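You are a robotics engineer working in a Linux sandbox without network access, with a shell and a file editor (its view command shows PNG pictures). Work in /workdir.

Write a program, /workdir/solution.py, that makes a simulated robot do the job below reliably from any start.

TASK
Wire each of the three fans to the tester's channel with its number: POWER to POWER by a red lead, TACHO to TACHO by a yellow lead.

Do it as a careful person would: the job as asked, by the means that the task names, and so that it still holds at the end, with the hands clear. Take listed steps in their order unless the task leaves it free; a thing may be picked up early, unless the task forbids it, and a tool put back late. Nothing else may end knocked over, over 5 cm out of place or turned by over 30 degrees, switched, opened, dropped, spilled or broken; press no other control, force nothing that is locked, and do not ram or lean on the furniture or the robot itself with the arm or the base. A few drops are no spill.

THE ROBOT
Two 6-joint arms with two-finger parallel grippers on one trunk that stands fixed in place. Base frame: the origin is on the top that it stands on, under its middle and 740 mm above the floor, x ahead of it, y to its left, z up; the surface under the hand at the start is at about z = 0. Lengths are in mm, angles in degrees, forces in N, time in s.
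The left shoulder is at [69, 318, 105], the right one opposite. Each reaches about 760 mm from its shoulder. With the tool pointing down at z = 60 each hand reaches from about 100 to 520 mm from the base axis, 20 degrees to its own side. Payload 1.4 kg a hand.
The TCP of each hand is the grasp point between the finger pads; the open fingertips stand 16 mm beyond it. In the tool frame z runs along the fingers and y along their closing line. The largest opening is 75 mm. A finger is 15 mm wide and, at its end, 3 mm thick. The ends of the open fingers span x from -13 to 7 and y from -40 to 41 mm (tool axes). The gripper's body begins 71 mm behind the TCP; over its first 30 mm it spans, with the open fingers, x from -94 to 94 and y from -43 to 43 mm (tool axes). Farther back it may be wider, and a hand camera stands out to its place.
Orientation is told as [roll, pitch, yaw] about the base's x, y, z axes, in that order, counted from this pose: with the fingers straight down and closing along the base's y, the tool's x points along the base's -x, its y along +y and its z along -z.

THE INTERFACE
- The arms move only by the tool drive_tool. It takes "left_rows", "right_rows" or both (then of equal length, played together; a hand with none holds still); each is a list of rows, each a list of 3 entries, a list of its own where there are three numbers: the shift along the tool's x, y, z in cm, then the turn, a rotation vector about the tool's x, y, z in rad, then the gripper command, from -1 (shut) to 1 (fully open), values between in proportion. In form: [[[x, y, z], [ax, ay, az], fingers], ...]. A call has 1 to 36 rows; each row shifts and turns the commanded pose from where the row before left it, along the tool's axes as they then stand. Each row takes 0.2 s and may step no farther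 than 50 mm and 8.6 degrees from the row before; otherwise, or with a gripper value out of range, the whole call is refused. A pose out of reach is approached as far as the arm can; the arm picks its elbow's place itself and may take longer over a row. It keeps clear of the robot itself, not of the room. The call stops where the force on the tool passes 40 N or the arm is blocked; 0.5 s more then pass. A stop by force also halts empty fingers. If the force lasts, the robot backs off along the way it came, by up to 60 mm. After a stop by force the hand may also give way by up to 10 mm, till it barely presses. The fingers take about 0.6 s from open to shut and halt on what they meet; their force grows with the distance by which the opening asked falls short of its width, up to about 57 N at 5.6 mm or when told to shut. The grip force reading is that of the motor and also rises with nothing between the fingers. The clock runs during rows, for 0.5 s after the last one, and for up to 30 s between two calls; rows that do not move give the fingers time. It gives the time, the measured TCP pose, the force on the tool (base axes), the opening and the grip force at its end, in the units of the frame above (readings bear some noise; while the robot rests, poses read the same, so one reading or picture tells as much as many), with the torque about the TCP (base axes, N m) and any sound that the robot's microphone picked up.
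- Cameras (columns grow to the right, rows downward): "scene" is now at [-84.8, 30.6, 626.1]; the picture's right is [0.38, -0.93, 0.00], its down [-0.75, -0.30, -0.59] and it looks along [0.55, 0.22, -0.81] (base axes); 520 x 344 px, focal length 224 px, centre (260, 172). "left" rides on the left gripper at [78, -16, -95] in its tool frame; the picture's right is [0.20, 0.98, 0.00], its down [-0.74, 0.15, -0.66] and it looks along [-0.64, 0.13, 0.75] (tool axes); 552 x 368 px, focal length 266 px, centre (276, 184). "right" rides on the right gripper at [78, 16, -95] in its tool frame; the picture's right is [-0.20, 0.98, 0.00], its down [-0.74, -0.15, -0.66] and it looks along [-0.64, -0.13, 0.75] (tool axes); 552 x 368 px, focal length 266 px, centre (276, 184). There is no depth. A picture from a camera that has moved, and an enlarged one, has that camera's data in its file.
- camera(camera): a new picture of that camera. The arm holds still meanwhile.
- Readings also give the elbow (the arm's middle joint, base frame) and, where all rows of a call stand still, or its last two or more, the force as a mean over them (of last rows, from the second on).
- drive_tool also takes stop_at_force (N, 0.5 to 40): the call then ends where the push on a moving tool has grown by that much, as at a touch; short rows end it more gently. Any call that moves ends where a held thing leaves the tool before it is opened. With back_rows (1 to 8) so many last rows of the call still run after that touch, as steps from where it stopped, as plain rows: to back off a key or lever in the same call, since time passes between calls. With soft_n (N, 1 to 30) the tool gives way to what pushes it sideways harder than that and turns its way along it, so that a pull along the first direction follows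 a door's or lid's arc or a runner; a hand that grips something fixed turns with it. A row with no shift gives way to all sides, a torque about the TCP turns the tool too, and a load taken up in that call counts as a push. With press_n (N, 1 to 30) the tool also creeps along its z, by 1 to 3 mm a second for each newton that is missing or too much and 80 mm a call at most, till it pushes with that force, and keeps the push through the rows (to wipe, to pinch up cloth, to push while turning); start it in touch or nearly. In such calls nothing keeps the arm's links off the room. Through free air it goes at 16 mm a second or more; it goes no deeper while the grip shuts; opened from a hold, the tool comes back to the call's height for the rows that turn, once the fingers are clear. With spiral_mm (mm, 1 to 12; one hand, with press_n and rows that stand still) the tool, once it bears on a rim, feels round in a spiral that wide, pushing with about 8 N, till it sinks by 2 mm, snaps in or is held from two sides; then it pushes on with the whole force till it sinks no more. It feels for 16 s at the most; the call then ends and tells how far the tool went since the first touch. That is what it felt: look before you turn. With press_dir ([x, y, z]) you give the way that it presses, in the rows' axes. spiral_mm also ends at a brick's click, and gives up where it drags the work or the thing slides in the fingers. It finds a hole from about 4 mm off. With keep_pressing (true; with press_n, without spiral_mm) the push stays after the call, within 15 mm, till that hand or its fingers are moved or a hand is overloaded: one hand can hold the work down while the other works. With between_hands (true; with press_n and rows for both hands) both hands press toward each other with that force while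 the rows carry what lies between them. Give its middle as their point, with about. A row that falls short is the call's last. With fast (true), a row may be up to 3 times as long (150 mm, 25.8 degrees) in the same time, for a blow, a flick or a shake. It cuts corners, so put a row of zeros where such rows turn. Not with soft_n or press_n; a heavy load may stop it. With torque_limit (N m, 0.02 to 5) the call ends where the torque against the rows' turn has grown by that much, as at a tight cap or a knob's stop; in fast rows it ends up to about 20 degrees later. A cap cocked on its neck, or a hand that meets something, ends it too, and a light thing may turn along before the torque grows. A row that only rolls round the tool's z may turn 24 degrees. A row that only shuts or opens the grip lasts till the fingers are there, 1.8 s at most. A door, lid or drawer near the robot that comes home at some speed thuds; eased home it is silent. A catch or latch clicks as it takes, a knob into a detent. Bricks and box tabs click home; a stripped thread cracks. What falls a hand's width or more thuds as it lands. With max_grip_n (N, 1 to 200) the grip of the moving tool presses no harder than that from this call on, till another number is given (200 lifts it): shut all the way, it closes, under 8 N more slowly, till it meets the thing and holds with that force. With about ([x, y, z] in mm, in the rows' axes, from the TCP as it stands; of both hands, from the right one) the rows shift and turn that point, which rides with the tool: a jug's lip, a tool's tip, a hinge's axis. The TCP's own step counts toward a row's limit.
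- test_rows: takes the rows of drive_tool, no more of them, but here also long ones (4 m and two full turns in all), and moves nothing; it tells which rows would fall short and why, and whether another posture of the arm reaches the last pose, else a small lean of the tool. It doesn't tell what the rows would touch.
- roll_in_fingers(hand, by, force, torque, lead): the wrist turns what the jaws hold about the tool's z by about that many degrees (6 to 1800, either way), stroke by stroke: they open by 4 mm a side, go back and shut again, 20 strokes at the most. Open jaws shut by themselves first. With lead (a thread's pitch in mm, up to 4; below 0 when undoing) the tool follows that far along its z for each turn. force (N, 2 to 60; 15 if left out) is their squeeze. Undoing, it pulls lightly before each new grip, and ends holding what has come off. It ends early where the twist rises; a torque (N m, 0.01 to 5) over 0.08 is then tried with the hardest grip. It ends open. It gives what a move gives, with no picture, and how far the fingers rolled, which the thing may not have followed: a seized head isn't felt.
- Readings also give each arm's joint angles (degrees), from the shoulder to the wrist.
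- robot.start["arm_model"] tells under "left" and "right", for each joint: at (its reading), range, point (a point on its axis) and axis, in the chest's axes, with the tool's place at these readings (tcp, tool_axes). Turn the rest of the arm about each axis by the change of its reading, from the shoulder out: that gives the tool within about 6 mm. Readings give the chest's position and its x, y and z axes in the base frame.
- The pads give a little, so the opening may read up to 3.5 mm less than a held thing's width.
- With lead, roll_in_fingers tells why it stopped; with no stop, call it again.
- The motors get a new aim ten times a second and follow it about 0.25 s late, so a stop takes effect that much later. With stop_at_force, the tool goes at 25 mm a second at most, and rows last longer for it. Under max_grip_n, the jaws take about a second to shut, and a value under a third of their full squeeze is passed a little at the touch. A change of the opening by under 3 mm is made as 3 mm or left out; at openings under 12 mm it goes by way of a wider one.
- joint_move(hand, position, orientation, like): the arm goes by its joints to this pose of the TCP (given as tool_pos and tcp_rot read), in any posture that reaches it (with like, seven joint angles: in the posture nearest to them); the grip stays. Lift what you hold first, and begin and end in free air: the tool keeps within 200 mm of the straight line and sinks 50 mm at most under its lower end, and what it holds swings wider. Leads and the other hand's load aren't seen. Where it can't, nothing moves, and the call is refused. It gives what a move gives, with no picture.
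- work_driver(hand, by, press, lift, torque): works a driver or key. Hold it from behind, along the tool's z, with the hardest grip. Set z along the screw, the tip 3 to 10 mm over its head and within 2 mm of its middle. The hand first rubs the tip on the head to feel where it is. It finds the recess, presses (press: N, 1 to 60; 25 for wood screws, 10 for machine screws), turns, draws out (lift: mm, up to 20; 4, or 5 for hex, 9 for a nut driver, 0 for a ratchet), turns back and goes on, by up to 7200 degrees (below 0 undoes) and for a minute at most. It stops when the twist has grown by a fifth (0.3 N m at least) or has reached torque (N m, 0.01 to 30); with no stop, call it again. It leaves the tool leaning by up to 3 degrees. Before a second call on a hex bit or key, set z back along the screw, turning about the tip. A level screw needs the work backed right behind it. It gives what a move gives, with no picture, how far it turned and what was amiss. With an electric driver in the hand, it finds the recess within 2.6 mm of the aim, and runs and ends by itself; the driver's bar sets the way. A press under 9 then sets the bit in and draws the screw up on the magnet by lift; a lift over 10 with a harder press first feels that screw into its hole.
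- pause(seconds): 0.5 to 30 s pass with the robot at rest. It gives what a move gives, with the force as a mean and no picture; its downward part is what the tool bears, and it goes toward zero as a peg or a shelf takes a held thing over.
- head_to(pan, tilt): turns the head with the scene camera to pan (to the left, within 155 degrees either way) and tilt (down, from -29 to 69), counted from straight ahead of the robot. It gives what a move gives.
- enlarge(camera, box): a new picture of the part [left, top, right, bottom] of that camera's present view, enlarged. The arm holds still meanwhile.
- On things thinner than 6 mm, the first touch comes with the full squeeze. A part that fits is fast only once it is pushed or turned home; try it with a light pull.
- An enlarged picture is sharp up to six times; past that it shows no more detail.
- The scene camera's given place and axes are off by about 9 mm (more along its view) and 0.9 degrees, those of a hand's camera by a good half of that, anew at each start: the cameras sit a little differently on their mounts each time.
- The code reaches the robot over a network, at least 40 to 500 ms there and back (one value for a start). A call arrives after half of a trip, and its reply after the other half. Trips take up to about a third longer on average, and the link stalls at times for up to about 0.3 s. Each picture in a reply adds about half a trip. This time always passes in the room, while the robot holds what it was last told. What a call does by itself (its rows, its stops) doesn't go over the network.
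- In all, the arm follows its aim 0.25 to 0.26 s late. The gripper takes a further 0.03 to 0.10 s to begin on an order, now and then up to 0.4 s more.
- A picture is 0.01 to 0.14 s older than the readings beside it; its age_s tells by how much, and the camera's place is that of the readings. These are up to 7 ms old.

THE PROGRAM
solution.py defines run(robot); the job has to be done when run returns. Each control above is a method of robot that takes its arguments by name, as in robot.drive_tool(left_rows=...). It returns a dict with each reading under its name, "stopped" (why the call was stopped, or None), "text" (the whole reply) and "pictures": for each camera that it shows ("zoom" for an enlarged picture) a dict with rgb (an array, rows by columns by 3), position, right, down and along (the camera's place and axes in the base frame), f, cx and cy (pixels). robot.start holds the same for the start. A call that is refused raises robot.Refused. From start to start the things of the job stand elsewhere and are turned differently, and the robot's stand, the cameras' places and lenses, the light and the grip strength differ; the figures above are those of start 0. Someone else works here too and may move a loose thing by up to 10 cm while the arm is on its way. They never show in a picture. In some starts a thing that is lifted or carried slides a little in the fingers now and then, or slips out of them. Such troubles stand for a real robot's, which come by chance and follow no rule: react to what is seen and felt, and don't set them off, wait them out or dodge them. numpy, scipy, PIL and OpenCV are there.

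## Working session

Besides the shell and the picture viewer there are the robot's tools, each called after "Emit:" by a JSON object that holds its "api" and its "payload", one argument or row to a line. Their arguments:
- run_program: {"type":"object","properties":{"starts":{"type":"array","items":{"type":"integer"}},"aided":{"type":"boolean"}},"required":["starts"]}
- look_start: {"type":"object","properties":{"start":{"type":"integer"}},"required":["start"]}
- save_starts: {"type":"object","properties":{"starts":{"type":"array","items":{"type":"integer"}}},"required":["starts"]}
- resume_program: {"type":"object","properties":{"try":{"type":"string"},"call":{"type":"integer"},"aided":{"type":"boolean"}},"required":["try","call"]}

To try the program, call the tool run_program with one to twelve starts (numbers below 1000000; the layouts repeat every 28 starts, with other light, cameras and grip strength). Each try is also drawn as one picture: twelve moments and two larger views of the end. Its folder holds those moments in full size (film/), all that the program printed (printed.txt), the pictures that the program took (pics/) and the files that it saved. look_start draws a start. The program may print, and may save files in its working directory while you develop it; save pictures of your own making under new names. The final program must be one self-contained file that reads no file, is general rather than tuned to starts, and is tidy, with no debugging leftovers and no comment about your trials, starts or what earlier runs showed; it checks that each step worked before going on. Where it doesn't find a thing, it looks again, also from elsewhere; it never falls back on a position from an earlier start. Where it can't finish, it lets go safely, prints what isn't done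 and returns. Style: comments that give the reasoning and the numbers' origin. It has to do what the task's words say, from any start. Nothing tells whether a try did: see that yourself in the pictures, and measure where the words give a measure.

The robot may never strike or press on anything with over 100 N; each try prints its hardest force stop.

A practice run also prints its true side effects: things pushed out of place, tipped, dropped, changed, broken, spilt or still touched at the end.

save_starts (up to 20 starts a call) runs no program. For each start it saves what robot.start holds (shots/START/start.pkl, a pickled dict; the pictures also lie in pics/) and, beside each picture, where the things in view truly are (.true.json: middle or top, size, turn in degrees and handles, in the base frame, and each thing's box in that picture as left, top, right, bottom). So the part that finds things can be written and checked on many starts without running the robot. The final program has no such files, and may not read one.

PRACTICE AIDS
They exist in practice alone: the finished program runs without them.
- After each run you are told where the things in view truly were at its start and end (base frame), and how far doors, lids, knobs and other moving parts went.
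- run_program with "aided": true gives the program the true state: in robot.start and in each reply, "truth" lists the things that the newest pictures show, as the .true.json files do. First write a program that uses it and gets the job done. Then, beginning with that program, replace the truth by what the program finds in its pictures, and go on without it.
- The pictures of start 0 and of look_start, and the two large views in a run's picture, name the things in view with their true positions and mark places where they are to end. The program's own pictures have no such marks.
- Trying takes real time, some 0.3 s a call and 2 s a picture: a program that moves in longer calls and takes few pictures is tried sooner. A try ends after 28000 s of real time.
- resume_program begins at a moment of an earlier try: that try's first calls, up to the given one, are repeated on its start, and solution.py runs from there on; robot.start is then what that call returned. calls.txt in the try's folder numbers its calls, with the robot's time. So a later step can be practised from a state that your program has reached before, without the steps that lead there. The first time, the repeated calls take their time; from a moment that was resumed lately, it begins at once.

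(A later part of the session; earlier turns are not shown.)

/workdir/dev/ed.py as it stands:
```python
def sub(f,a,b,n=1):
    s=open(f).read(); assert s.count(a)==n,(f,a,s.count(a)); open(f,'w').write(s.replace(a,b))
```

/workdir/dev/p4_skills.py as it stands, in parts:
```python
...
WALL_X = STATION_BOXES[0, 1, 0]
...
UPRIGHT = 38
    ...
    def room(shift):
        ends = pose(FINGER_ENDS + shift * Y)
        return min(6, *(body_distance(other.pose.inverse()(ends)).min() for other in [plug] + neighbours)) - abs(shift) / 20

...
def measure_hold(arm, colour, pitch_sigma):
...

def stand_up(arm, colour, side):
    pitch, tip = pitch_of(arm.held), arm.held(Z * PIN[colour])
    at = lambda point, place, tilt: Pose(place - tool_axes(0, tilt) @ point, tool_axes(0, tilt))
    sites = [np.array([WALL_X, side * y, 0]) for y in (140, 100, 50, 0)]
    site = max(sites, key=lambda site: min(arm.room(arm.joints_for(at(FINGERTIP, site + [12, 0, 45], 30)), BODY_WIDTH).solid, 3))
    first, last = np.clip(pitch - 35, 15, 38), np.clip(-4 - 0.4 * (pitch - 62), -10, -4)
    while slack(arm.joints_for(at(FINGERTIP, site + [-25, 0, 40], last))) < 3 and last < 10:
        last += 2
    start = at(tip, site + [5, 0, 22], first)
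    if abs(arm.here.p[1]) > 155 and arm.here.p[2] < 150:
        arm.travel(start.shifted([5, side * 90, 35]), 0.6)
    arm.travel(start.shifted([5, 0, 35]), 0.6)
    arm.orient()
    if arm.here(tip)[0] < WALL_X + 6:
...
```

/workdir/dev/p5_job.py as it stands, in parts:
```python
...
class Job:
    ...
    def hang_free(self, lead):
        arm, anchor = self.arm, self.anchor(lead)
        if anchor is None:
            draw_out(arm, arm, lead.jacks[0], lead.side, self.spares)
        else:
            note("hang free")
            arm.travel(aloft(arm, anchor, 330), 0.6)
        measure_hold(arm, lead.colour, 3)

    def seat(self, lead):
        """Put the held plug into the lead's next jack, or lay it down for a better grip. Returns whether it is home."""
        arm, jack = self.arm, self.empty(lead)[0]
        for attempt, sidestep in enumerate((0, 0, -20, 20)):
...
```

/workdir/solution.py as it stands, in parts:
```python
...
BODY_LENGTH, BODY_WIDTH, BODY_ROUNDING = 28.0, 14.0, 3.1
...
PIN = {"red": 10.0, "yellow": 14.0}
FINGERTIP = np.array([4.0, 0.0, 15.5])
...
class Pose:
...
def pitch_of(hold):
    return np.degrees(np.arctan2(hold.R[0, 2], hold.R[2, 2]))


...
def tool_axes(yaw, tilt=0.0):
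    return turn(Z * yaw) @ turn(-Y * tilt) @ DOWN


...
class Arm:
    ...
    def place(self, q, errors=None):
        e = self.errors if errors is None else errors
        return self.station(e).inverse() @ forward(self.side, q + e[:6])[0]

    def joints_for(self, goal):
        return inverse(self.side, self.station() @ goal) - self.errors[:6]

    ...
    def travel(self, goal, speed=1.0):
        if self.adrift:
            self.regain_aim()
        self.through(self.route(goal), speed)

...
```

```bash
cd /workdir/dev; cat p1_vision.py
```

```text
class View:
    def __init__(self, picture, pose, gains=1.0):
        self.rgb = picture["rgb"].astype(np.float32) * np.float32(gains)
        self.f = picture["f"]
        self.centre = np.array([picture["cx"], picture["cy"]]) - 0.5
        self.size = np.array(self.rgb.shape[1::-1])
        self.pose = pose
        r, g, b = cv2.split(cv2.GaussianBlur(self.rgb, (0, 0), 0.7))
        self.tint = {"red": r - 1.4 * g + 0.4 * b, "yellow": 0.25 * r + 0.75 * g - b - 0.6 * np.maximum(g - r, 0),
                     "green": g - 0.7 * r - 0.3 * b}
        self.mask = {"red": (self.tint["red"] > 0.22 * r + 5) & (g - b < 0.35 * (r - g)),
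                     "yellow": (self.tint["yellow"] > 0.3 * g + 6) & (r > 0.92 * g) & (r < 1.6 * g),
                     "green": self.tint["green"] > 0.12 * g + 2}
        self.light = (r + g + b) / 3
        self.mat_light = np.median(self.light[self.mask["green"]]) if self.mask["green"].mean() > 0.02 else 80.0
        self.mask["dark"] = np.clip(2.2 - 2.6 * self.light / self.mat_light, 0, 1) * ~self.mask["green"]
        self.hidden = np.zeros(self.light.shape, bool)

    def project(self, points, pose=None):
        pose = pose or self.pose
        q = (np.asarray(points, float) - pose.p) @ pose.R
        return self.centre + self.f * q[..., :2] / np.maximum(q[..., 2:], 1.0)

    def rays(self, uv, pose=None):
        uv = np.asarray(uv, float)
        d = np.concatenate([(uv - self.centre) / self.f, np.ones(uv.shape[:-1] + (1,))], -1)
        return d @ (pose or self.pose).R.T

    def on_plane(self, uv, z, pose=None):
        pose = pose or self.pose
        d = self.rays(uv, pose)
        return pose.p + d * ((z - pose.p[2]) / np.minimum(d[..., 2:], -1e-3))

    def inside(self, uv, margin=0):
        return np.all((uv >= margin) & (uv <= self.size - 1 - margin), -1)

    def scale(self, point):
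        return self.f / max((np.asarray(point) - self.pose.p) @ self.pose.R[:, 2], 1.0)


def sample(image, uv):
    uv = np.asarray(uv, np.float32)
    grid = uv.reshape(-1, uv.shape[-2], 2) if uv.ndim > 1 else uv.reshape(1, 1, 2)
    out = cv2.remap(image.astype(np.float32), grid, None, cv2.INTER_LINEAR)
    return out.reshape(uv.shape[:-1] + image.shape[2:])


def falling_edges(image, inner, outer, allowed):
    steps = np.linspace(0, 1, 41)
    uv = inner[:, None] + (outer - inner)[:, None] * steps[:, None]
    profile = sample(image, uv)
    drop = np.maximum(profile[:, :-2] - profile[:, 2:], 0)
    peak = np.argmax(drop * allowed(uv[:, 1:-1]), 1)
    rows, index = np.arange(len(peak)), np.arange(drop.shape[1])
    weight = np.maximum(drop - 0.5 * drop[rows, peak][:, None], 0)
    gaps = np.cumsum(weight == 0, 1)
    weight = weight * (gaps == gaps[rows, peak][:, None])
    at = ((weight * index).sum(1) / (weight.sum(1) + 1e-9) + 1) / 40
    found = (drop * allowed(uv[:, 1:-1]))[rows, peak] > 0
    return inner + (outer - inner) * at[:, None], found & (at > 0.08) & (at < 0.92)


def plane_grid(low, high, z, step):
    xs, ys = np.arange(low[0], high[0], step), np.arange(low[1], high[1], step)
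    return np.stack(np.broadcast_arrays(xs[:, None], ys[None], z), -1)


def disc_scores(view, grid, step):
    uv = view.project(grid)
    n = int(20 / step)
    radius = np.hypot(*np.mgrid[-n:n + 1, -n:n + 1]) * step
    disc, ring = radius < DISC_RADIUS - 1, (radius > DISC_RADIUS + 2) & (radius < DISC_RADIUS + 7)
    mean = lambda image, shape: cv2.filter2D(sample(image, uv), -1, (shape / shape.sum()).astype(np.float32))
    mat = mean(view.mask["green"], ring)
    return {colour: np.maximum(mean(view.mask[colour], disc) - mean(view.mask[colour], ring) - mat, 0)
            for colour in PIN}


def disc_edges(view, reach):
    edges, centres = [np.zeros((0, 2))], [np.zeros((0, 3))]
    for (_, _, colour), jack in JACKS.items():
        pixel = 1 / view.scale(jack)
        if not view.inside(view.project(jack), -DISC_RADIUS / pixel) or pixel > 4 or pixel < 0.02:
            continue
        span = min(reach + 3 * pixel, 8.0)
        inner, outer = (view.project(jack + SPOKES * (DISC_RADIUS + d)) for d in (-span, span))
        uv, found = falling_edges(view.tint[colour], inner, outer, lambda uv: 1.0)
        skip = unit(outer - inner) * (2.5 + 0.3 / pixel)
        within, beyond = (sample(view.tint[colour], uv + s) for s in (-skip, skip))
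        bright_in, bright_out = (sample(view.light, uv + s) for s in (-skip, skip))
        found &= view.inside(uv + skip) & view.inside(uv - skip) & (within > 0.15 * bright_in + 5)
        found &= (np.abs(beyond) < 0.35 * within) & (bright_out > 0.95 * bright_in)
        if found.sum() >= 10:
            edges.append(uv[found])
            centres.append(np.tile(jack, (found.sum(), 1)))
    return np.vstack(edges), np.vstack(centres)


def disc_middles(view, search):
    step, n = 2.0, int(search / 2)
    grid = plane_grid((-80, -240), (220, 240), PANEL_Z, step)
    scores = disc_scores(view, grid, step)
    pairs = []
    for (_, _, colour), jack in JACKS.items():
        i, j = np.round((jack - grid[0, 0])[:2] / step).astype(int)
        window = np.s_[i - n:i + n + 1, j - n:j + n + 1]
        score = scores[colour][window]
        if score.max() > 0.55:
            pairs.append((jack, view.project(grid[window][score > 0.95 * score.max()].mean(0))))
    return pairs


def locate_camera(view, search):
    """Correct view.pose by the jacks' discs. Returns the number of rim points that fit."""
    guess, sigma = view.pose, np.array([8.0] * 3 + [2.0] * 3)
    starts = [np.zeros(6)]
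    pairs = disc_middles(view, search)
    if pairs:
        jacks, middles = (np.array(a) for a in zip(*pairs))
        d = np.zeros(6)
        for tolerance in (30, 10, 5, 3, 3):
            d = improve(lambda d: (view.on_plane(middles, PANEL_Z, guess.nudged(d)) - jacks)[:, :2].ravel(),
                        d, sigma, 2.0, tolerance)
        starts.append(d)
    best = (0, guess)
    for d in starts:
        for reach in (6.0, 4.0, 2.0, 1.0):
            view.pose = guess.nudged(d)
            uv, centres = disc_edges(view, reach)
            if len(uv) == 0:
                break
            pixel = np.linalg.norm(centres - view.pose.p, axis=1) / view.f

            def misfit(d):
                radius = np.linalg.norm(view.on_plane(uv, PANEL_Z, guess.nudged(d)) - centres, axis=1)
                return (radius - DISC_RADIUS + 0.4 * pixel) / (0.05 + 0.4 * pixel)

            for tolerance in (8, 4, 2, 1.5):
                d = improve(misfit, d, sigma, 3.0, tolerance * reach)
        else:
            best = max(best, (int((np.abs(misfit(d)) < 2.5).sum()), guess.nudged(d)), key=lambda c: c[0])
    view.pose = best[1]
    return best[0]


def improve(misfit, d, sigma, noise, tolerance):
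    r = misfit(d)
    jacobian = np.array([misfit(d + 0.01 * e) - r for e in np.eye(len(d))]).T / 0.01
    weighted = jacobian.T / (noise ** 2 * (1 + (r / tolerance) ** 2))
    return d - np.linalg.solve(weighted @ jacobian + np.diag(sigma ** -2.0), weighted @ r + d / sigma ** 2)


def plug_shapes():
    ball = unit(np.array([p for p in np.mgrid[-4:5, -4:5, -4:5].reshape(3, -1).T if np.abs(p).max() == 4]) + 1e-6)
    half = np.array([BODY_WIDTH, BODY_WIDTH, BODY_LENGTH]) / 2
    body = np.vstack([sign * (half - BODY_ROUNDING + BODY_ROUNDING * ball[(ball >= 0).all(1)])
                      for sign in np.mgrid[-1:2:2, -1:2:2, -1:2:2].reshape(3, -1).T]) - Z * half[2]
    relief = np.vstack([SPOKES * radius - Z * (BODY_LENGTH + depth)
                        for radius, depth in zip(RELIEF_RADII, (0, RELIEF_LENGTH))])
    return body, relief


SPOKES = np.array([turn(Z * a)[:, 0] for a in np.arange(0, 360, 7.5)])
BODY_SHAPE, RELIEF_SHAPE = plug_shapes()


def nearest_on_silhouette(view, plug, shape, uv):
    corners = view.project(plug(shape))
    first = cv2.convexHull(corners.astype(np.float32), returnPoints=False)[:, 0]
    second = np.roll(first, -1)
    edges = corners[second] - corners[first] + 1e-9
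    normals = unit(edges[:, ::-1] * [1, -1])
    distances = uv @ normals.T - (corners[first] * normals).sum(1)
    k = distances.argmax(1)
    share = np.clip(((uv - corners[first[k]]) * edges[k]).sum(1) / (edges[k] ** 2).sum(1), 0, 1)[:, None]
    return distances.max(1), shape[first[k]] * (1 - share) + shape[second[k]] * share, normals[k]


def outline(view, colour, region):
    contour = max(cv2.findContours(region.astype(np.uint8), cv2.RETR_EXTERNAL, cv2.CHAIN_APPROX_NONE)[0], key=len)
    points = contour[:, 0].astype(float)
    n = int(np.clip(len(points) / 80, 2, 5))
    tangent = np.roll(points, -n, 0) - np.roll(points, n, 0) + 1e-6
    across = unit(tangent[:, ::-1] * [-1, 1]) * (n + 1)
    uv, found = falling_edges(view.tint[colour], points - across, points + across, lambda uv: 1.0)
    inner, outer = (sample(view.tint[colour], uv + sign * across) for sign in (-1, 1))
    uv = uv[found & view.inside(uv, 2) & (outer < 0.6 * inner) & (sample(view.hidden, uv) < 0.5)]
    return uv[::len(uv) // 160 + 1]


def fit_plug(view, uv, guess, sigma, d):
    scale = view.scale(guess.p)
    noise = 0.3 + 0.03 * scale
    for tolerance in np.geomspace(5, 0.1, 14) * scale:
        plug = guess.nudged(d)
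        body, relief = (nearest_on_silhouette(view, plug, shape, uv) for shape in (BODY_SHAPE, RELIEF_SHAPE))
        notch = (plug.inverse()(view.pose.p)[2] < -BODY_LENGTH) & (-relief[0] > body[0])
        points, normals = (np.where(notch[:, None], relief[k], body[k]) for k in (1, 2))

        def misfit(d):
            return ((uv - view.project(guess.nudged(d)(points))) * normals).sum(1)

        d = improve(misfit, d, np.asarray(sigma, float), 3 * noise, max(tolerance, 1.5 * noise))
    return d, float(np.mean(np.abs(misfit(d)) < 2.5 * noise))


def silhouette(view, points, margin):
    mask = np.zeros(view.light.shape, np.uint8)
    cv2.fillConvexPoly(mask, cv2.convexHull(view.project(points).round().astype(np.int32)), 1)
    return cv2.distanceTransform(1 - mask, cv2.DIST_L2, 3) <= margin


def refine_plug(view, colour, guess, sigma):
    px = view.scale(guess.p)
    disc = lambda mm: cv2.getStructuringElement(cv2.MORPH_ELLIPSE, (int(mm * px) | 1,) * 2)
    solid = cv2.morphologyEx(view.mask[colour].astype(np.uint8), cv2.MORPH_OPEN, disc(6))
    solid = cv2.dilate(solid, disc(4)) & view.mask[colour]
    d, quality = np.zeros(6), 0.0
    for margin in (7, 2):
        region = solid & silhouette(view, guess.nudged(d)(BODY_SHAPE), margin * px)
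        if region.sum() < 0.3 * BODY_LENGTH * BODY_WIDTH * px ** 2:
            return guess, 0.0
        uv = outline(view, colour, region)
        if guess.inverse()(view.pose.p)[2] > 0 and len(uv):
            pin = np.vstack([SPOKES * 3.5, SPOKES * 3.5 + Z * PIN[colour]])
            uv = uv[sample(silhouette(view, guess.nudged(d)(pin), 0), uv) < 0.5]
        if len(uv) < 20:
            return guess, 0.0
        d, quality = fit_plug(view, uv, guess, sigma, d)
    return guess.nudged(d), quality


def hide_fingers(view, tool, opening, margin):
    finger = np.array([[4, 0, 15.5], [4, 3.5, 15.5], [7, 0, 0], [7, 0, -40], [7, 13.5, -40], [-11, 3.5, 9], [-40, 13.5, -40]])
    for side in (-1, 1):
        view.hidden |= silhouette(view, tool((finger + Y * opening / 2) * [1, side, 1]), margin * view.scale(tool(FINGERTIP)))


def hide_other_colour(view, colour, px):
    other = view.mask["red" if colour == "yellow" else "yellow"].astype(np.uint8)
    kernel = np.ones((int(1.5 * px) | 1,) * 2, np.uint8)
    view.hidden |= cv2.dilate(cv2.erode(other, kernel), kernel, iterations=2) > 0


def held_plug(view, colour, guess, pitch_sigma):
    """view.pose in the tool frame"""
    centred = Pose(guess.p * [1, 0, 1], turn(Y * pitch_of(guess)))
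    hold, quality = refine_plug(view, colour, centred, [6, 0.25, 6, 0.5, pitch_sigma, 0.5])
    return hold, quality * (abs(hold.p[1]) < 0.9)


def pitch_of(hold):
    return np.degrees(np.arctan2(hold.R[0, 2], hold.R[2, 2]))


def standing_proud(view, jack, yaw):
    """How far the plug stands out of the jack: inf if the jack is empty, None if the view doesn't tell."""
    place, colour, px = JACKS[jack], jack[2], view.scale(JACKS[jack])
    covered = lambda points: sample(view.mask[colour], view.project(place + points)).mean()
    if covered(np.vstack([SPOKES * 3 + Z * z for z in (20, 26)])) < 0.25 and covered(SPOKES * 9) > 0.6:
        return np.inf
    view.hidden |= silhouette(view, place + SPOKES * DISC_RADIUS, px)
    hide_other_colour(view, colour, px)
    plug, quality = max((refine_plug(view, colour, Pose(place + z * Z, tool_axes(yaw)), [0.5, 0.5, 5, 1, 1, 10]) for z in (0, 6)),
                        key=lambda fit: fit[1])
    detail("proud", jack, round(plug.p[2] - PANEL_Z, 1), round(quality, 2))
    return plug.p[2] - PANEL_Z if quality > 0.7 else None


def mount_error(view, opening):
    """view.pose in the tool frame; the shift of the camera that puts the two fingertips where they are seen"""
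    px = view.scale(FINGERTIP)
    colour = cv2.GaussianBlur(view.rgb, (0, 0), 0.3 * px)
    grey = np.ptp(colour, axis=2) < 0.25 * colour.max(2) + 5
    dark = view.light < 0.5 * view.mat_light + 45
    kernel = cv2.getStructuringElement(cv2.MORPH_ELLIPSE, (int(1.6 * px) | 1,) * 2)
    _, labels = cv2.connectedComponents(cv2.morphologyEx((grey & dark).astype(np.uint8), cv2.MORPH_OPEN, kernel))
    tips = FINGERTIP + np.outer([-1, 1], Y) * (opening / 2 + 1.5)
    seen = []
    for tip in tips:
        expected, shank = view.project(tip), view.project(tip + np.outer(np.linspace(25, 55, 10), [-0.2, 0, -1]))
        columns, rows = np.clip(shank, 0, view.size - 1).astype(int).T
        label = np.bincount(labels[rows, columns], minlength=2)[1:].argmax() + 1
        points = np.argwhere(labels == label)[:, ::-1]
        points = points[np.linalg.norm(points - expected, axis=1) < 25 * px]
        if len(points) == 0:
            return None
        ahead = points @ unit(expected - shank[-1])
        seen.append(points[ahead > ahead.max() - 1.0 * px].mean(0))
    misfit = lambda d: (view.project(tips - d) - seen).ravel() / px
    d = np.zeros(3)
    for _ in range(4):
        d = improve(misfit, d, np.full(3, 10.0), 0.3, 100)
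    return d if np.abs(misfit(d)).max() < 1.0 and np.abs(d).max() < 14 else None


def find_station(view):
    step, low = 3.0, np.array([-100.0, -750.0])
    scores = disc_scores(view, plane_grid(low, (800, 750), PANEL_Z, step), step)
    best = (0.0, None)
    for yaw in np.arange(-90, 90.1, 1.5):
        axes = turn(Z * yaw)
        total = sum(np.roll(scores[colour], -np.round((axes @ jack)[:2] / step).astype(int), (0, 1))
                    for (_, _, colour), jack in JACKS.items())
        if total.max() > best[0]:
            best = (total.max(), Pose(np.r_[low + step * np.array(np.unravel_index(total.argmax(), total.shape)), 0], axes))
    return best


def lying(middle, direction, slope=0.0, roll=0.0):
    axes = turn(Z * direction) @ turn(Y * slope) @ np.array([Z, -Y, X]).T @ turn(Z * roll)
    return Pose(middle - axes @ MIDDLE, axes)


def _patch(along, across):
    return np.array([[0, b, a] for a in along for b in across], float)


PLUG_PATTERN = ((None, 1.0, _patch((-25, -20, -14, -8, -3), (-4, 0, 4))),
                (None, -0.4, _patch((-33.5, -35), (-1, 1))),
                ("dark", 0.4, _patch((-32, -34, -36), (-2, 0, 2))),
                (None, 0.2, _patch((-41, -43, -45), (0,))),
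                (None, -0.4, _patch((7, 10, 13), (-3, 0, 3))),
                (None, -0.6, _patch((-22, -14, -6), (-15, 15))))


def likeness(view, colour, plug, shifts=np.zeros((1, 3))):
    return sum(weight * sample(view.mask[name or colour], view.project(shifts[:, None] + plug(points))).mean(1)
               for name, weight, points in PLUG_PATTERN)


def spot_plugs(view, colour, height):
    mask = view.mask[colour]
    depth = cv2.distanceTransform(mask.astype(np.uint8), cv2.DIST_L2, 3)
    uv = np.argwhere(depth > 1.2)[:, ::-1]
    uv = uv[unit(view.rays(uv))[:, 2] < -0.3]
    centres = view.on_plane(uv, height)
    thickness = depth[uv[:, 1], uv[:, 0]] * ((centres - view.pose.p) @ view.pose.R[:, 2]) / view.f
    centres = centres[(thickness > 4) & (thickness < 16)]
    centres = centres[np.unique(np.round(centres / 1.5), axis=0, return_index=True)[1]][:20000]
    if len(centres) == 0:
        return []
    attitudes = [(direction, slope) for slope in (0, 40) for direction in range(0, 360, 10)]
    scores = np.zeros((len(centres), len(attitudes)))
    for k, (direction, slope) in enumerate(attitudes):
        scores[:, k] = likeness(view, colour, lying(0 * Z, direction, slope), centres) - slope / 200
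    found = []
    while scores.max() > 0.85:
        i, k = np.unravel_index(scores.argmax(), scores.shape)
        plug = lying(centres[i], *attitudes[k])
        found.append((float(scores[i, k]), plug))
        taken = silhouette(view, plug(BODY_SHAPE), 3.5 * view.scale(centres[i]))
        scores[sample(taken, view.project(centres)) > 0.5] = 0
    return found


def support(point):
    """Height of the surface under a point."""
    under = np.all((STATION_BOXES[:, 0, :2] < point[:2]) & (point[:2] < STATION_BOXES[:, 1, :2]), 1)
    return STATION_BOXES[under, 1, 2].max(initial=0.0)


def fit_flat(view, colour, guess):
    uv = view.project(guess(MIDDLE))
    for level in (PANEL_Z, PLATE_Z, 0.0):
        middle = view.on_plane(uv, level + BODY_WIDTH / 2)
        if support(middle) >= level:
            break
    return refine_plug(view, colour, lying(middle, heading(guess.R[:, 2])), [8, 8, 3, 2, 2, 15])


def fit_any_way(view, colour, guess):
    flat = fit_flat(view, colour, guess)
    if flat[1] > 0.85:
        return flat
    fits = [refine_plug(view, colour, lying(guess(MIDDLE), heading(guess.R[:, 2]), slope, roll), [15] * 3 + [20] * 3)
            for slope in (-20, 10, 45) for roll in (0, 30, 60)]
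    fits = [(pose, quality - 0.08) for pose, quality in fits if pose(MIDDLE)[2] > support(pose(MIDDLE))]
    return max([flat] + fits, key=lambda fit: fit[1])


def right_way_round(view, colour, plug):
    """The body looks the same from both ends; the relief and the cord tell them apart. Returns the pose and its likeness."""
    options = []
    for axis in (plug.R[:, 2], -plug.R[:, 2]):
        across = unit(np.cross(axis, view.pose.p - plug.p))
        facing = Pose(plug(MIDDLE) + axis * BODY_LENGTH / 2, np.array([np.cross(across, axis), across, axis]).T)
        options.append(float(likeness(view, colour, facing)[0]))
    return (plug if options[0] >= options[1] else plug @ Pose(2 * MIDDLE, turn(X * 180))), max(options)


def blank_jacks(view, seated):
    """Take the discs and the seated plugs out of the colour masks."""
    for jack, place in JACKS.items():
        if view.inside(view.project(place), -20 * view.scale(place)) and view.scale(place) < 50:
            shapes = [place + SPOKES * DISC_RADIUS]
            if jack in seated:
                shapes.append(np.vstack([place + SPOKES * 9 + Z * z for z in (0, BODY_LENGTH + 2)]))
            for shape in shapes:
                view.mask[jack[2]] &= ~silhouette(view, shape, 2 * view.scale(place))


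def body_distance(q):
    half = np.array([BODY_WIDTH, BODY_WIDTH, BODY_LENGTH]) / 2
    return np.linalg.norm(np.maximum(np.abs(q + Z * half[2]) - half, 0), axis=-1)
```

```bash
cd /workdir/dev; cat p3_look.py; cat /workdir/n.sh; cat e31.py; cat /workdir/stats.py
```

```text
FROM_ABOVE = ([37, 66], [1, 0])
FROM_THE_SIDE = ([25, 40, 55, 68], [0, 1, 1, 0])
HOME = 2.5


def in_sight(arm, pose, points, slant):
    """How well the hand's camera would see each point, 0 to 1."""
    camera = pose @ arm.mount
    lens = arm.lens
    uv = lens.project(points, camera)
    tips = lens.project(FINGERTIP + np.outer([-1, 1], Y) * (arm.opening / 2))
    fingers = (uv[:, 1] > tips[:, 1].min() - 12) & (np.abs(uv[:, 0] - tips[:, 0].mean()) < 110 + 0.9 * (uv[:, 1] - tips[:, 1].min()))
    sight = camera.p - points
    distance = np.linalg.norm(sight, axis=1)
    along = points[:, None] + sight[:, None] * np.array([0.08, 0.15, 0.25, 0.35, 0.5])[:, None]
    hidden = (box_distance(along.reshape(-1, 3), STATION_BOXES) < 8).reshape(len(points), -1).any(1)
    hidden |= (np.linalg.norm(along[..., :2] - arm.base[:2], axis=2) < 55).any(1)
    ahead = -sight @ camera.R[:, 2] > 0
    seen_at = np.degrees(np.arccos(sight[:, 2] / distance))
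    quality = np.interp(seen_at, *slant) * np.clip(330 / distance, 0, 1)
    return quality * (lens.inside(uv, 20) & ahead & ~fingers & ~hidden)


def viewpoint(arm, points, weights, slant=FROM_ABOVE, tried=()):
    centre = np.average(points, 0, weights)
    directions = [(0, 0)] + list(itertools.product((18, 36, 50), range(0, 360, 30)))
    now, best = arm.joints, (0.0, None, None)
    for distances, pixels in (((260, 340), [(276, 105)]), ((200, 300, 400), [(130, 120), (276, 70), (420, 120)])):
        for distance, pixel, (off_vertical, bearing) in itertools.product(distances, pixels, directions):
            ray = unit(np.r_[(pixel - arm.lens.centre) / arm.lens.f, 1])
            aimed = turn(unit(np.cross(ray, Z)) * np.degrees(np.arccos(ray[2])))
            for roll in range(0, 360, 20):
                axes = turn(Z * bearing) @ turn(Y * (180 - off_vertical)) @ turn(Z * roll)
                camera = Pose(centre - distance * axes[:, 2], axes @ aimed)
                pose = camera @ arm.mount.inverse()
                q = arm.joints_for(pose)
                if slack(q) < 6 or pose.p[2] < 130:
                    continue
                seen = in_sight(arm, pose, points, slant)
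                novelty = min([1] + [0.1 + np.linalg.norm(camera.p - place) / 120 for place in tried])
                worth = np.average(seen, weights=weights) * novelty * (1 - np.abs(q - now).max() / 1500)
                if worth > best[0] and np.all(np.greater(arm.room(q), (0, 30, 15, 30))):
                    best = (worth, pose, seen)
        if best[0] > 0.2:
            break
    if best[1] is None:
        raise Trouble("no place to look from")
    return best[1:]


def places(low, high):
    """Where a plug's middle may be, over that part of the bench."""
    points = plane_grid(low, high, 0, 35).reshape(-1, 3)
    points[:, 2] = [support(point) + BODY_WIDTH / 2 for point in points]
    return points[(points[:, 2] < 60) & (box_distance(points, BENCH_BOXES) > 0)]


class Plug:
    def __init__(self, colour, pose, quality):
        self.colour, self.pose, self.quality = colour, pose, quality

    @property
    def p(self):
        return self.pose(MIDDLE)

    @property
    def axis(self):
        return self.pose.R[:, 2]

    def __repr__(self):
        roll = (np.degrees(np.arctan2(self.pose.R[2, 1], self.pose.R[2, 0])) + 45) % 90 - 45
        odd = f"/s{-np.degrees(np.arcsin(self.axis[2])):.0f}r{roll:.0f}" if abs(self.axis[2]) > .1 or abs(roll) > 6 else ""
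        return f"{self.colour[0]}({','.join(str(int(v)) for v in self.p.round())})@{heading(self.axis):.0f}{odd}q{self.quality * 100:.0f}"


def see_plugs(arm, view, known, wanted):
    blank_jacks(view, arm.rig.seated)
    hide_fingers(view, arm.here, arm.opening, 1.5)
    found = []
    for colour in PIN:
        for score, guess in spot_plugs(view, colour, BODY_WIDTH / 2):
            if box_distance(guess(MIDDLE)[None], BENCH_BOXES)[0] < 0:
                continue
            pose, quality = fit_flat(view, colour, guess)
            uv = view.project(guess(MIDDLE))
            seen_before = any(other.colour == colour and np.linalg.norm(view.project(other.p) - uv) < 12 * view.scale(other.p)
                              for other in known if other.quality > 0.85)
            likely = score > 1.15 or box_distance(guess(MIDDLE)[None], STATION_BOXES)[0] > 35
            if quality > 0.7 and score > 1.15:
                found.append(Plug(colour, pose, quality))
            elif colour in wanted and likely and not seen_before and np.linalg.norm(guess.p - view.pose.p) < 450:
                close = arm.look(guess(MIDDLE), 110)
                blank_jacks(close, arm.rig.seated)
                hide_fingers(close, arm.here, arm.opening, 1.5)
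                pose, quality = fit_any_way(close, colour, guess)
                pose, score = right_way_round(close, colour, pose)
                detail("doubt", round(score, 2), Plug(colour, pose, quality))
                if quality > 0.5 and score > 1.1:
                    found.append(Plug(colour, pose, quality))
    return found


def survey(arm, points, weights, wanted, enough):
    plugs, tried = [], []
    arm.opening = FULL_OPENING
    for count in range(1, 7):
        pose, seen = viewpoint(arm, points, weights, tried=tried)
        arm.travel(pose)
        view, _ = arm.orient()
        tried.append(view.pose.p)
        for plug in see_plugs(arm, view, plugs, wanted):
            same = [other for other in plugs if other.colour == plug.colour and np.linalg.norm(plug.p - other.p) < 12]
            plugs = [other for other in plugs if other not in same] + [max(same + [plug], key=lambda p: p.quality)]
        if enough(plugs, count):
            break
        weights = weights * ((1 - seen) ** 2 + 0.01)
    note("survey", count, plugs)
    return plugs


def verify(arm, seated):
    """Returns the plugs that couldn't be seen."""
    heights, tried = {jack: [] for jack in seated}, []
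    arm.opening = FULL_OPENING
    for count in range(10):
        jacks = [jack for jack, found in heights.items() if len(found) < 2 and min(found, default=np.inf) > HOME]
        if not jacks:
            break
        points = np.array([JACKS[jack] + Z * BODY_LENGTH for jack in jacks])
        weights = np.ones(len(jacks))
        weights[count % len(jacks)] += len(jacks) * (count > 1)
        try:
            pose, seen = viewpoint(arm, points, weights, FROM_THE_SIDE, tried)
        except Trouble:
            break
        arm.travel(pose)
        view, rim_points = arm.orient()
        tried.append(view.pose.p)
        for jack, point, worth in zip(jacks, points, seen):
            if worth > 0.15 and rim_points >= 60:
                height = standing_proud(arm.look(point - 10 * Z, 100), jack, arm.rig.seated[jack])
                heights[jack] += [] if height is None else [height]
    note("inspect", len(tried), " ".join(f"{j[0][0]}{j[1]}{j[2][0]}{np.round(h, 1)}" for j, h in heights.items()))
    for jack, found in heights.items():
        if found:
            arm.rig.proud.pop(jack, None)
        if found and min(found) == np.inf:
            del arm.rig.seated[jack]
        elif len(found) > 1 and min(found) > HOME:
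            arm.rig.proud[jack] = min(found)
    return [jack for jack, found in heights.items() if not found]
#!/bin/sh
# n.sh RUN START [from to] : notes, or all details in a range of calls
f=/workdir/runs/$(printf %03d $1)_start$2/detail.txt
if [ -z "$3" ]; then grep -h '^\*' $f | grep -v "  \['stops so far" | grep -E "${G:-.}" | cut -c2-${W:-200}; else awk -F'[][]' -v a=$3 -v b=$4 '$2>=a && $2<=b' $f | sed "s/\['stops so.*//" | cut -c1-${W:-160}; fi
def run(robot):
    global SPY
    import traceback
    SPY=Spy(robot); np.set_printoptions(suppress=True); job=None
    try:
        job=Job(SPY); job.begin(); job.use(job.arm); job.share_out(1); lead=job.waiting.pop(0)
        job.wire(lead); note('wired'); verify(job.arm,lead.jacks[:1])
        job.rig.proud[lead.jacks[0]]=1.0
        job.wire(lead); note('repaired')
        job.rig.proud[lead.jacks[1]]=1.0
        job.take(lead,True); note(job.seat(lead)); job.wire(lead); job.check()
    except Exception as e: note('CRASH',traceback.format_exc())
    finally:
        SPY.save(); print('\n'.join(l[:150] for l in SPY.lines if l[0]=='*' and 'push y' not in l))
import glob,re,sys,collections
import numpy as np
C=collections.Counter()
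for n in sys.argv[1:]:
  for d in sorted(glob.glob(f'runs/{int(n):03d}_start*')):
    L=open(d+'/detail.txt').read().split('\n'); tilt=None
    for i,l in enumerate(L):
        m=re.search(r'tilt (-?\d+) F',l)
        if m and 'press_n' not in l: tilt=int(m.group(1))
        m=re.match(r"\*\[(\d+)\] insert \('(\w+)', (\d), '(\w+)'\) yaw (-?\d+) tip \[(.*?)\] (\S+) (\d+) -> \[(.*?)\] (\w+)",l)
        if m:
            ok=m.group(10)=='True'; rock=[x for x in L[i+1:i+6] if 'rocked' in x]
            kind='ok' if ok else ('rock '+rock[0].split()[-1] if rock else 'fail')
            C[(m.group(2),m.group(4),kind)]+=1
            if not ok: print(d[5:],m.group(1),m.group(2)[0]+m.group(3)+m.group(4)[0],'yaw',m.group(5),'tilt',tilt,'tip',m.group(6),'->',m.group(9),kind)
for k in sorted(C): print(k,C[k])
```

```bash
cd /workdir/dev; cat > /tmp/e1.py <<'EOF'
from ed import sub
sub('p4_skills.py','''def stand_up(arm, colour, side):
    pitch, tip = pitch_of(arm.held), arm.held(Z * PIN[colour])
    at = lambda point, place, tilt: Pose(place - tool_axes(0, tilt) @ point, tool_axes(0, tilt))
    sites = [np.array([WALL_X, side * y, 0]) for y in (140, 100, 50, 0)]
    site = max(sites, key=lambda site: min(arm.room(arm.joints_for(at(FINGERTIP, site + [12, 0, 45], 30)), BODY_WIDTH).solid, 3))
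    first''','''def at(point, place, tilt):
    """The hand's pose, facing the fans, that brings this point of the tool to that place."""
    return Pose(place - tool_axes(0, tilt) @ point, tool_axes(0, tilt))


def wall_site(arm, side):
    sites = [np.array([WALL_X, side * y, 0]) for y in (140, 100, 50, 0)]
    return max(sites, key=lambda site: min(arm.room(arm.joints_for(at(FINGERTIP, site + [12, 0, 45], 30)), BODY_WIDTH).solid, 3))


def stand_up(arm, colour, side):
    pitch, tip, site = pitch_of(arm.held), arm.held(Z * PIN[colour]), wall_site(arm, side)
    first''')
sub('p5_job.py','''        measure_hold(arm, lead.colour, 3)

    def seat''','''        measure_hold(arm, lead.colour, 3)
        if anchor is None and pitch_of(arm.held) <= UPRIGHT:
            arm.travel(at(FINGERTIP, wall_site(arm, lead.side) + [25, 0, 85], 20), 0.6)

    def seat''')
EOF
PYTHONPATH=. python3 /tmp/e1.py; sh mk.sh e31.py; python3 names.py ../solution.py; G='' W=170 /workdir/n.sh 36 4 | head -60
```

```text
undefined set()
unused ['run', 'do']
[17] survey 2 [r(275,219,8)@-56q100, r(315,247,8)@-56q100, r(-136,206,8)@-97q100, r(-89,201,7)@-97q100, y(67,323,9)@-112q100, y(112,306,10)@-111q100]
[19] grasp r(-139,206,9)@-97q100 yaw 84 tilt/lean [-27.   1.] cost 15
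[28] draw out to [ 15. 243.   7.] 120 51
[47] push y 140.0 p0 62 tilt -4 [ 2.  3. -0.] [ 28. -10.  -6.] -> [-2.  0. 31.] 16
[61] insert ('fan', 2, 'red') yaw 0 tip [ 0.9 -0.4 -0.6] 0.1 0 -> [  0.6   0.1 -10. ] True
[71] survey 2 [r(314,246,7)@-56q100, r(275,219,6)@-55q100, r(41,218,7)@134q100, y(112,304,9)@-112q100]
[74] grasp r(39,216,10)@132/s20r-1q92 yaw -48 tilt/lean [-0. -1.] cost 20
[99] push y 140.0 p0 71 tilt -7 [ 3.  4. -0.] [ 41. -12. -10.] -> [-3.  0. 26.] 14
[111] insert ('tester', 2, 'red') yaw 10 tip [ 0.4  0.1 -0.7] 0.1 0 -> [  0.6   0.1 -10.2] True
[114] wired
[118] inspect 1 f2r[0.1]
[127] drive l t272.6 [135.  25. 116.] yaw -0 tilt 20 F[0.7, -0.1, -0.5] w13.1   ['heard=pop']
[127] unplugged ('fan', 2, 'red') 13.1
[127] hang free
[143] insert ('fan', 2, 'red') yaw 20 tip [-0.1 -0.1 -1.3] 0.2 0 -> [-0.1 -0.1 -9.4] True
[145] repaired
[155] drive l t323.3 [ -7.  25. 117.] yaw 10 tilt 20 F[0.6, -0.2, -1.2] w13.1   ['heard=pop']
[155] unplugged ('tester', 2, 'red') 13.1
[155] hang free
[157] lay r(50,215,7)@-105q0 pitch 20 cost 43
[172] drive l t367.3 [135.  25. 114.] yaw 20 tilt 19 F[0.0, -0.5, -0.4] w12.9   ['heard=pop']
[172] unplugged ('fan', 2, 'red') 12.9
[172] draw out to [ 15. 243.   7.] 120 51
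[197] insert ('fan', 2, 'red') yaw 0 tip [-0.1 -0.  -0.4] 0.6 0 -> [-0.   0.1 -9.7] True
[199] True
[207] survey 2 [r(275,219,7)@-55q100, r(315,246,7)@-56q100, r(76,184,7)@45q100, y(112,304,10)@-111q100]
[210] TROUBLE the red plug isn't where it was seen
[210] EXC 
[219] survey 2 [r(276,219,7)@-56q100, r(315,247,7)@-55q100, r(76,184,8)@45q100]
[222] grasp r(77,188,8)@46q70 yaw 50 tilt/lean [28. -9.] cost 86
[231] lay r(50,215,7)@-30q0 pitch -62 cost 44
[233] lay r(140,245,7)@-60q0 pitch -62 cost 51
[247] drive l t529.1 [136.  26. 113.] yaw 0 tilt 20 F[-0.1, -0.7, -1.8] w12.9   ['heard=pop']
[247] unplugged ('fan', 2, 'red') 12.9
[247] draw out to [ 15. 243.   7.] 120 51
[269] insert ('fan', 2, 'red') yaw 0 tip [ 0.   0.  -1.7] 0.3 0 -> [ 0.2  0.  -9.8] True
[281] survey 2 [r(315,247,7)@-56q100, r(275,219,7)@-56q100, r(72,176,8)@56q100, y(67,321,10)@-111q100, y(112,304,9)@-111q98]
[283] grasp r(71,176,8)@55q86 yaw 59 tilt/lean [ 19. -10.] cost 85
[292] lay r(50,215,7)@-30q0 pitch -69 cost 44
[295] lay r(140,245,7)@-60q0 pitch -69 cost 50
[297] lay r(20,215,7)@-30q0 pitch -69 cost 54
[305] TROUBLE the red plug isn't where it was seen
[305] EXC 
[318] drive l t683.0 [135.  25. 112.] yaw -0 tilt 20 F[0.0, 1.1, -2.3] w13.1   ['heard=pop']
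[318] unplugged ('fan', 2, 'red') 13.1
[318] draw out to [ 15. 243.   7.] 120 51
[338] insert ('fan', 2, 'red') yaw 0 tip [ 0.  -0.  -0.5] 0.2 0 -> [ 0.1 -0.  -9.8] True
[346] survey 2 [r(275,219,7)@-56q100, r(315,246,6)@-56q100, r(63,181,7)@57q85, y(68,321,8)@-112q100, y(112,303,8)@-112q100]
[348] TROUBLE the red plug isn't where it was seen
[348] EXC 
[356] survey 2 [r(315,247,6)@-56q100, r(276,219,6)@-55q98, r(63,181,8)@56q100]
[359] TROUBLE the red plug isn't where it was seen
[359] EXC 
[371] drive l t804.4 [135.  24. 112.] yaw 0 tilt 19 F[0.2, 0.4, -1.7] w13.1   ['heard=pop']
[371] unplugged ('fan', 2, 'red') 13.1
[371] draw out to [ 15. 243.   7.] 120 51
[389] insert ('fan', 2, 'red') yaw 0 tip [ 0.1  0.1 -1.4] 0.1 0 -> [ 0.2  0.1 -9.9] True
[398] survey 2 [r(276,219,6)@-57q100, r(315,247,7)@-55q98, r(63,183,8)@61q100]
[401] grasp r(58,174,20)@62/s6r-4q61 yaw 61 tilt/lean [14.  4.] cost 78
[403] TROUBLE the red plug isn't where it was seen
```

Emit:
{"api": "run_program", "payload": {
  "starts": [4,7]
}}

```text
start 4: the program ran to its end; ended at 1436 s after 681 calls; force stops 0; side effects: none; picture: runs/037_start4/film.png
truly, at the start (base frame, mm): red test lead middle [127.0, 548.0, 3.0]; red plug middle [90.0, 451.0, 7.0], turned -87.0 degrees; red plug middle [138.0, 445.0, 7.0], turned -86.0 degrees; red test lead middle [303.0, -116.0, 3.0]; red plug middle [282.0, -15.0, 7.0], turned -88.0 degrees; red plug middle [330.0, -17.0, 7.0], turned -75.0 degrees; red test lead middle [465.0, 561.0, 3.0]; yellow test lead middle [157.0, -106.0, 3.0]; yellow plug middle [131.0, -4.0, 7.0], turned -87.0 degrees; yellow plug middle [179.0, -3.0, 7.0], turned -95.0 degrees; yellow test lead middle [354.0, 652.0, 3.0]; yellow plug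 middle [294.0, 565.0, 7.0], turned -106.0 degrees; yellow test lead middle [469.0, -102.0, 3.0]; yellow plug middle [490.0, 2.0, 7.0], turned -113.0 degrees; yellow plug middle [533.0, -18.0, 7.0], turned -120.0 degrees; yellow run-in bench bin middle [655.0, -340.0, 50.0], turned -93.0 degrees
truly, at the end (base frame, mm): red test lead middle [303.0, 299.0, 116.0]; red plug middle [367.0, 271.0, 59.0], turned -180.0 degrees; red plug middle [227.0, 271.0, 60.0], turned -70.0 degrees; red test lead middle [303.0, -116.0, 3.0]; red plug middle [282.0, -15.0, 7.0], turned -88.0 degrees; red plug middle [330.0, -17.0, 7.0], turned -75.0 degrees; red test lead middle [465.0, 561.0, 3.0]; yellow test lead middle [157.0, -106.0, 3.0]; yellow plug middle [131.0, -4.0, 7.0], turned -87.0 degrees; yellow plug middle [179.0, -3.0, 7.0], turned -95.0 degrees; yellow test lead middle [354.0, 652.0, 3.0]; yellow plug middle [294.0, 565.0, 7.0], turned -106.0 degrees; yellow plug middle [339.0, 548.0, 7.0], turned -121.0 degrees; yellow test lead middle [469.0, -102.0, 3.0]; yellow plug middle [490.0, 2.0, 7.0], turned -113.0 degrees; yellow plug middle [533.0, -18.0, 7.0], turned -120.0 degrees
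 'red') yaw 0 tip [-0.1 -0.  -0.7] 0.3 0 -> [-0.   0.  -9.7] True
*[443] survey 2 [r(314,246,7)@-56q100, r(275,220,7)@-55q100, r(42,184,7)@139q100, y(112,304,9)@-111q100, y(68,322,9)@-111q100]
*[446] grasp r(41,183,7)@139q100 yaw -41 tilt/lean [ 9. -4.] cost 48
*[463] drive l t1002.6 [ 39. 143.  65.] yaw -1 tilt 37 F[3.0, 0.1, 0.6] w13.8   ["left hand out of reach, approached as far as the arm can=row 3 (row 
*[464] drive l t1003.9 [ 39. 143.  65.] yaw -1 tilt 37 F[2.6, -0.7, 0.0] w13.8   ["left hand out of reach, approached as far as the arm can=row 3 (row
*[465] drive l t1005.0 [ 39. 143.  65.] yaw -1 tilt 37 F[3.4, -0.1, 0.0] w13.8   ["left hand out of reach, approached as far as the arm can=row 2 (row
*[484] lay r(20,215,7)@-150q0 pitch 90 cost 41
*[493] grasp r(21,202,9)@148q100 yaw -33 tilt/lean [-10.  -5.] cost 27
*[529] lay r(20,215,7)@-150q0 pitch 52 cost 41
*[543] drive l t1172.2 [134.  25. 113.] yaw -0 tilt 19 F[-0.5, 0.1, -1.5] w13.1   ['heard=pop']
*[543] unplugged ('fan', 2, 'red') 13.1
*[543] draw out to [ 15. 243.   7.] 120 51
*[562] insert ('fan', 2, 'red') yaw 0 tip [ 0.3  0.1 -0.7] 0.1 0 -> [  0.4   0.1 -10.1] True
*[577] survey 2 [r(314,246,7)@-56q100, r(276,219,6)@-57q100, r(53,191,6)@178q100, y(112,304,9)@-111q100, y(67,321,9)@-111q100]
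*[580] grasp r(52,189,10)@177q99 yaw -3 tilt/lean [  1. -10.] cost 39
*[597] drive l t1287.0 [ 39. 143.  63.] yaw -1 tilt 37 F[3.1, 0.7, 0.1] w13.8   ["left hand out of reach, approached as far as the arm can=row 3 (row 
*[598] drive l t1288.2 [ 39. 143.  63.] yaw -1 tilt 37 F[2.7, 1.6, -0.7] w13.8   ["left hand out of reach, approached as far as the arm can=row 3 (row
*[599] drive l t1289.5 [ 39. 143.  63.] yaw -1 tilt 37 F[2.5, 0.8, -0.9] w13.8   ["left hand out of reach, approached as far as the arm can=row 3 (row
*[618] lay r(20,215,7)@-150q0 pitch 62 cost 41
*[627] grasp r(23,212,8)@171q99 yaw -9 tilt/lean [-10.   1.] cost 22
*[644] drive l t1382.3 [ 36. 142.  62.] yaw -1 tilt 36 F[3.3, 1.6, -0.1] w13.8   ["left hand out of reach, approached as far as the arm can=row 2 (row
*[645] drive l t1383.6 [ 36. 142.  62.] yaw -1 tilt 36 F[3.4, 0.9, 0.2] w13.8   ["left hand out of reach, approached as far as the arm can=row 3 (row 
*[646] drive l t1384.9 [ 36. 142.  62.] yaw -1 tilt 36 F[2.6, 1.3, 0.6] w13.8   ["left hand out of reach, approached as far as the arm can=row 3 (row 
*[673] insert ('tester', 2, 'red') yaw 20 tip [-0.   0.1 -0.5] 0.4 0 -> [ 0.3 -0.1 -9.7] True
*[681] inspect 1 f2r[0.2] t2r[0.2]

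start 7: the program ran to its end; ended at 745 s after 306 calls; force stops 1, the hardest at 41 N; side effects: none; picture: runs/037_start7/film.png
truly, at the start (base frame, mm): red test lead middle [190.0, 28.0, 3.0]; red plug middle [198.0, -75.0, 7.0], turned -62.0 degrees; red plug middle [244.0, -60.0, 7.0], turned -61.0 degrees; red test lead middle [310.0, -655.0, 3.0]; red plug middle [237.0, -583.0, 7.0], turned -53.0 degrees; red plug middle [277.0, -557.0, 7.0], turned -41.0 degrees; red test lead middle [507.0, 30.0, 3.0]; red plug middle [454.0, -59.0, 7.0], turned -97.0 degrees; red plug middle [500.0, -73.0, 7.0], turned -96.0 degrees; yellow test lead middle [137.0, -541.0, 3.0]; yellow plug middle [200.0, -457.0, 7.0], turned -119.0 degrees; yellow test lead middle [357.0, 47.0, 3.0]; yellow plug middle [329.0, -54.0, 7.0], turned -87.0 degrees; yellow plug middle [377.0, -56.0, 7.0], turned -102.0 degrees; yellow test lead middle [430.0, -683.0, 3.0]; yellow plug middle [440.0, -578.0, 7.0], turned -107.0 degrees
truly, at the end (base frame, mm): red test lead middle [360.0, -254.0, 88.0]; red plug middle [417.0, -279.0, 59.0], turned 90.0 degrees; red plug middle [277.0, -279.0, 59.0], turned -21.0 degrees; red test lead middle [310.0, -655.0, 3.0]; red plug middle [237.0, -583.0, 7.0], turned -53.0 degrees; red plug middle [277.0, -557.0, 7.0], turned -41.0 degrees; red test lead middle [507.0, 30.0, 3.0]; red plug middle [454.0, -59.0, 7.0], turned -97.0 degrees; red plug middle [500.0, -73.0, 7.0], turned -96.0 degrees; yellow test lead middle [137.0, -541.0, 3.0]; yellow plug middle [156.0, -437.0, 7.0], turned -112.0 degrees; yellow plug middle [200.0, -457.0, 7.0], turned -119.0 degrees; yellow test lead middle [357.0, 48.0,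 3.0]; yellow plug middle [329.0, -54.0, 7.0], turned -89.0 degrees; yellow plug middle [376.0, -55.0, 7.0], turned -98.0 degrees; yellow test lead middle [430.0, -683.0, 3.0]
red lead 2: the arm was stopped
*[16] survey 2 [r(-34,246,7)@-71q100, r(224,233,7)@-106q100, r(178,247,7)@-107q100, r(-80,230,7)@-71q100, y(100,252,8)@-91q100, y(52,254,8)@-93q98]
*[18] grasp r(-80,229,9)@-72q100 yaw 109 tilt/lean [-19.   1.] cost 17
*[27] draw out to [ -3. 231.   7.] 125 64
*[31] lay r(-10,275,7)@150q0 pitch 155 cost 9
*[34] lay r(-10,305,7)@150q0 pitch 155 cost 15
*[43] grasp r(-3,320,12)@-149q100 yaw 33 tilt/lean [-10.  11.] cost 30
*[52] draw out to [ -3. 231.   7.] 125 64
*[87] insert ('fan', 2, 'red') yaw 0 tip [-0.2 -0.3 -0.8] 0.1 0 -> [ 0.1 -0.3 -9.4] True
*[96] survey 2 [r(10,189,9)@119q100, r(223,232,8)@-107q100, r(178,246,7)@-107q100, y(99,252,9)@-93q98]
*[99] grasp r(8,186,11)@119q100 yaw -72 tilt/lean [11. -6.] cost 104
*[139] insert ('tester', 2, 'red') yaw -20 tip [-0.   0.2 -1. ] 0.2 0 -> [ 0.2  0.1 -9.7] True
*[142] wired
*[146] inspect 1 f2r[0.7]
*[155] drive r t380.9 [133.  27. 113.] yaw 0 tilt 19 F[-0.4, 0.1, -0.5] w13.3   ['heard=pop']
*[155] unplugged ('fan', 2, 'red') 13.3
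*[155] hang free
*[173] insert ('fan', 2, 'red') yaw 30 tip [-0.3 -0.1 -0.5] 0.1 0 -> [-0.3 -0.1 -9.2] True
*[175] repaired
*[185] drive r t444.0 [ -8.  28. 115.] yaw -20 tilt 19 F[0.3, -0.9, -1.8] w13.3   ['heard=pop']
*[185] unplugged ('tester', 2, 'red') 13.3
*[185] hang free
*[187] lay r(20,215,7)@-30q0 pitch 20 cost 72
*[203] drive r t500.1 [133.  24. 107.] yaw 30 tilt 19 F[-0.2, 0.8, -1.0] w13.3   ['heard=pop']
*[203] unplugged ('fan', 2, 'red') 13.3
*[203] draw out to [ -3. 231.   7.] 125 64
*[224] insert ('fan', 2, 'red') yaw 0 tip [ 0.4 -0.1 -0.5] 0.1 0 -> [  0.6   0.  -10. ] True
*[226] True
*[235] survey 2 [r(47,164,7)@-12q100, r(223,232,8)@-107q100, r(177,246,7)@-107q100, y(99,252,8)@-92q100]
*[237] grasp r(45,162,9)@-12q100 yaw 145 tilt/lean [-8. 18.] cost 136
*[242] drive r t596.5 [ 40. 164.  61.] yaw 146 tilt -9 F[-0.5, 0.1, 1.9] w30.3  stopped in row 5 (right hand): the force on the tool passed its limit 
*[242] TROUBLE the arm was stopped
*[242] EXC 
*[255] survey 2 [r(47,164,7)@-11q100, r(223,232,7)@-106q100, y(99,252,9)@-94q100, r(177,246,7)@-106q100, y(161,-273,9)@69q100, y(52,253,8)@-92q100]
*[259] grasp r(44,165,7)@-12q100 yaw 167 tilt/lean [-30.  19.] cost 100
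*[298] insert ('tester', 2, 'red') yaw -20 tip [ 0.1  0.1 -0.8] 0.2 0 -> [ 1.4 -0.1 -9.8] True
*[306] inspect 1 f2r[0.2] t2r[0.]
```

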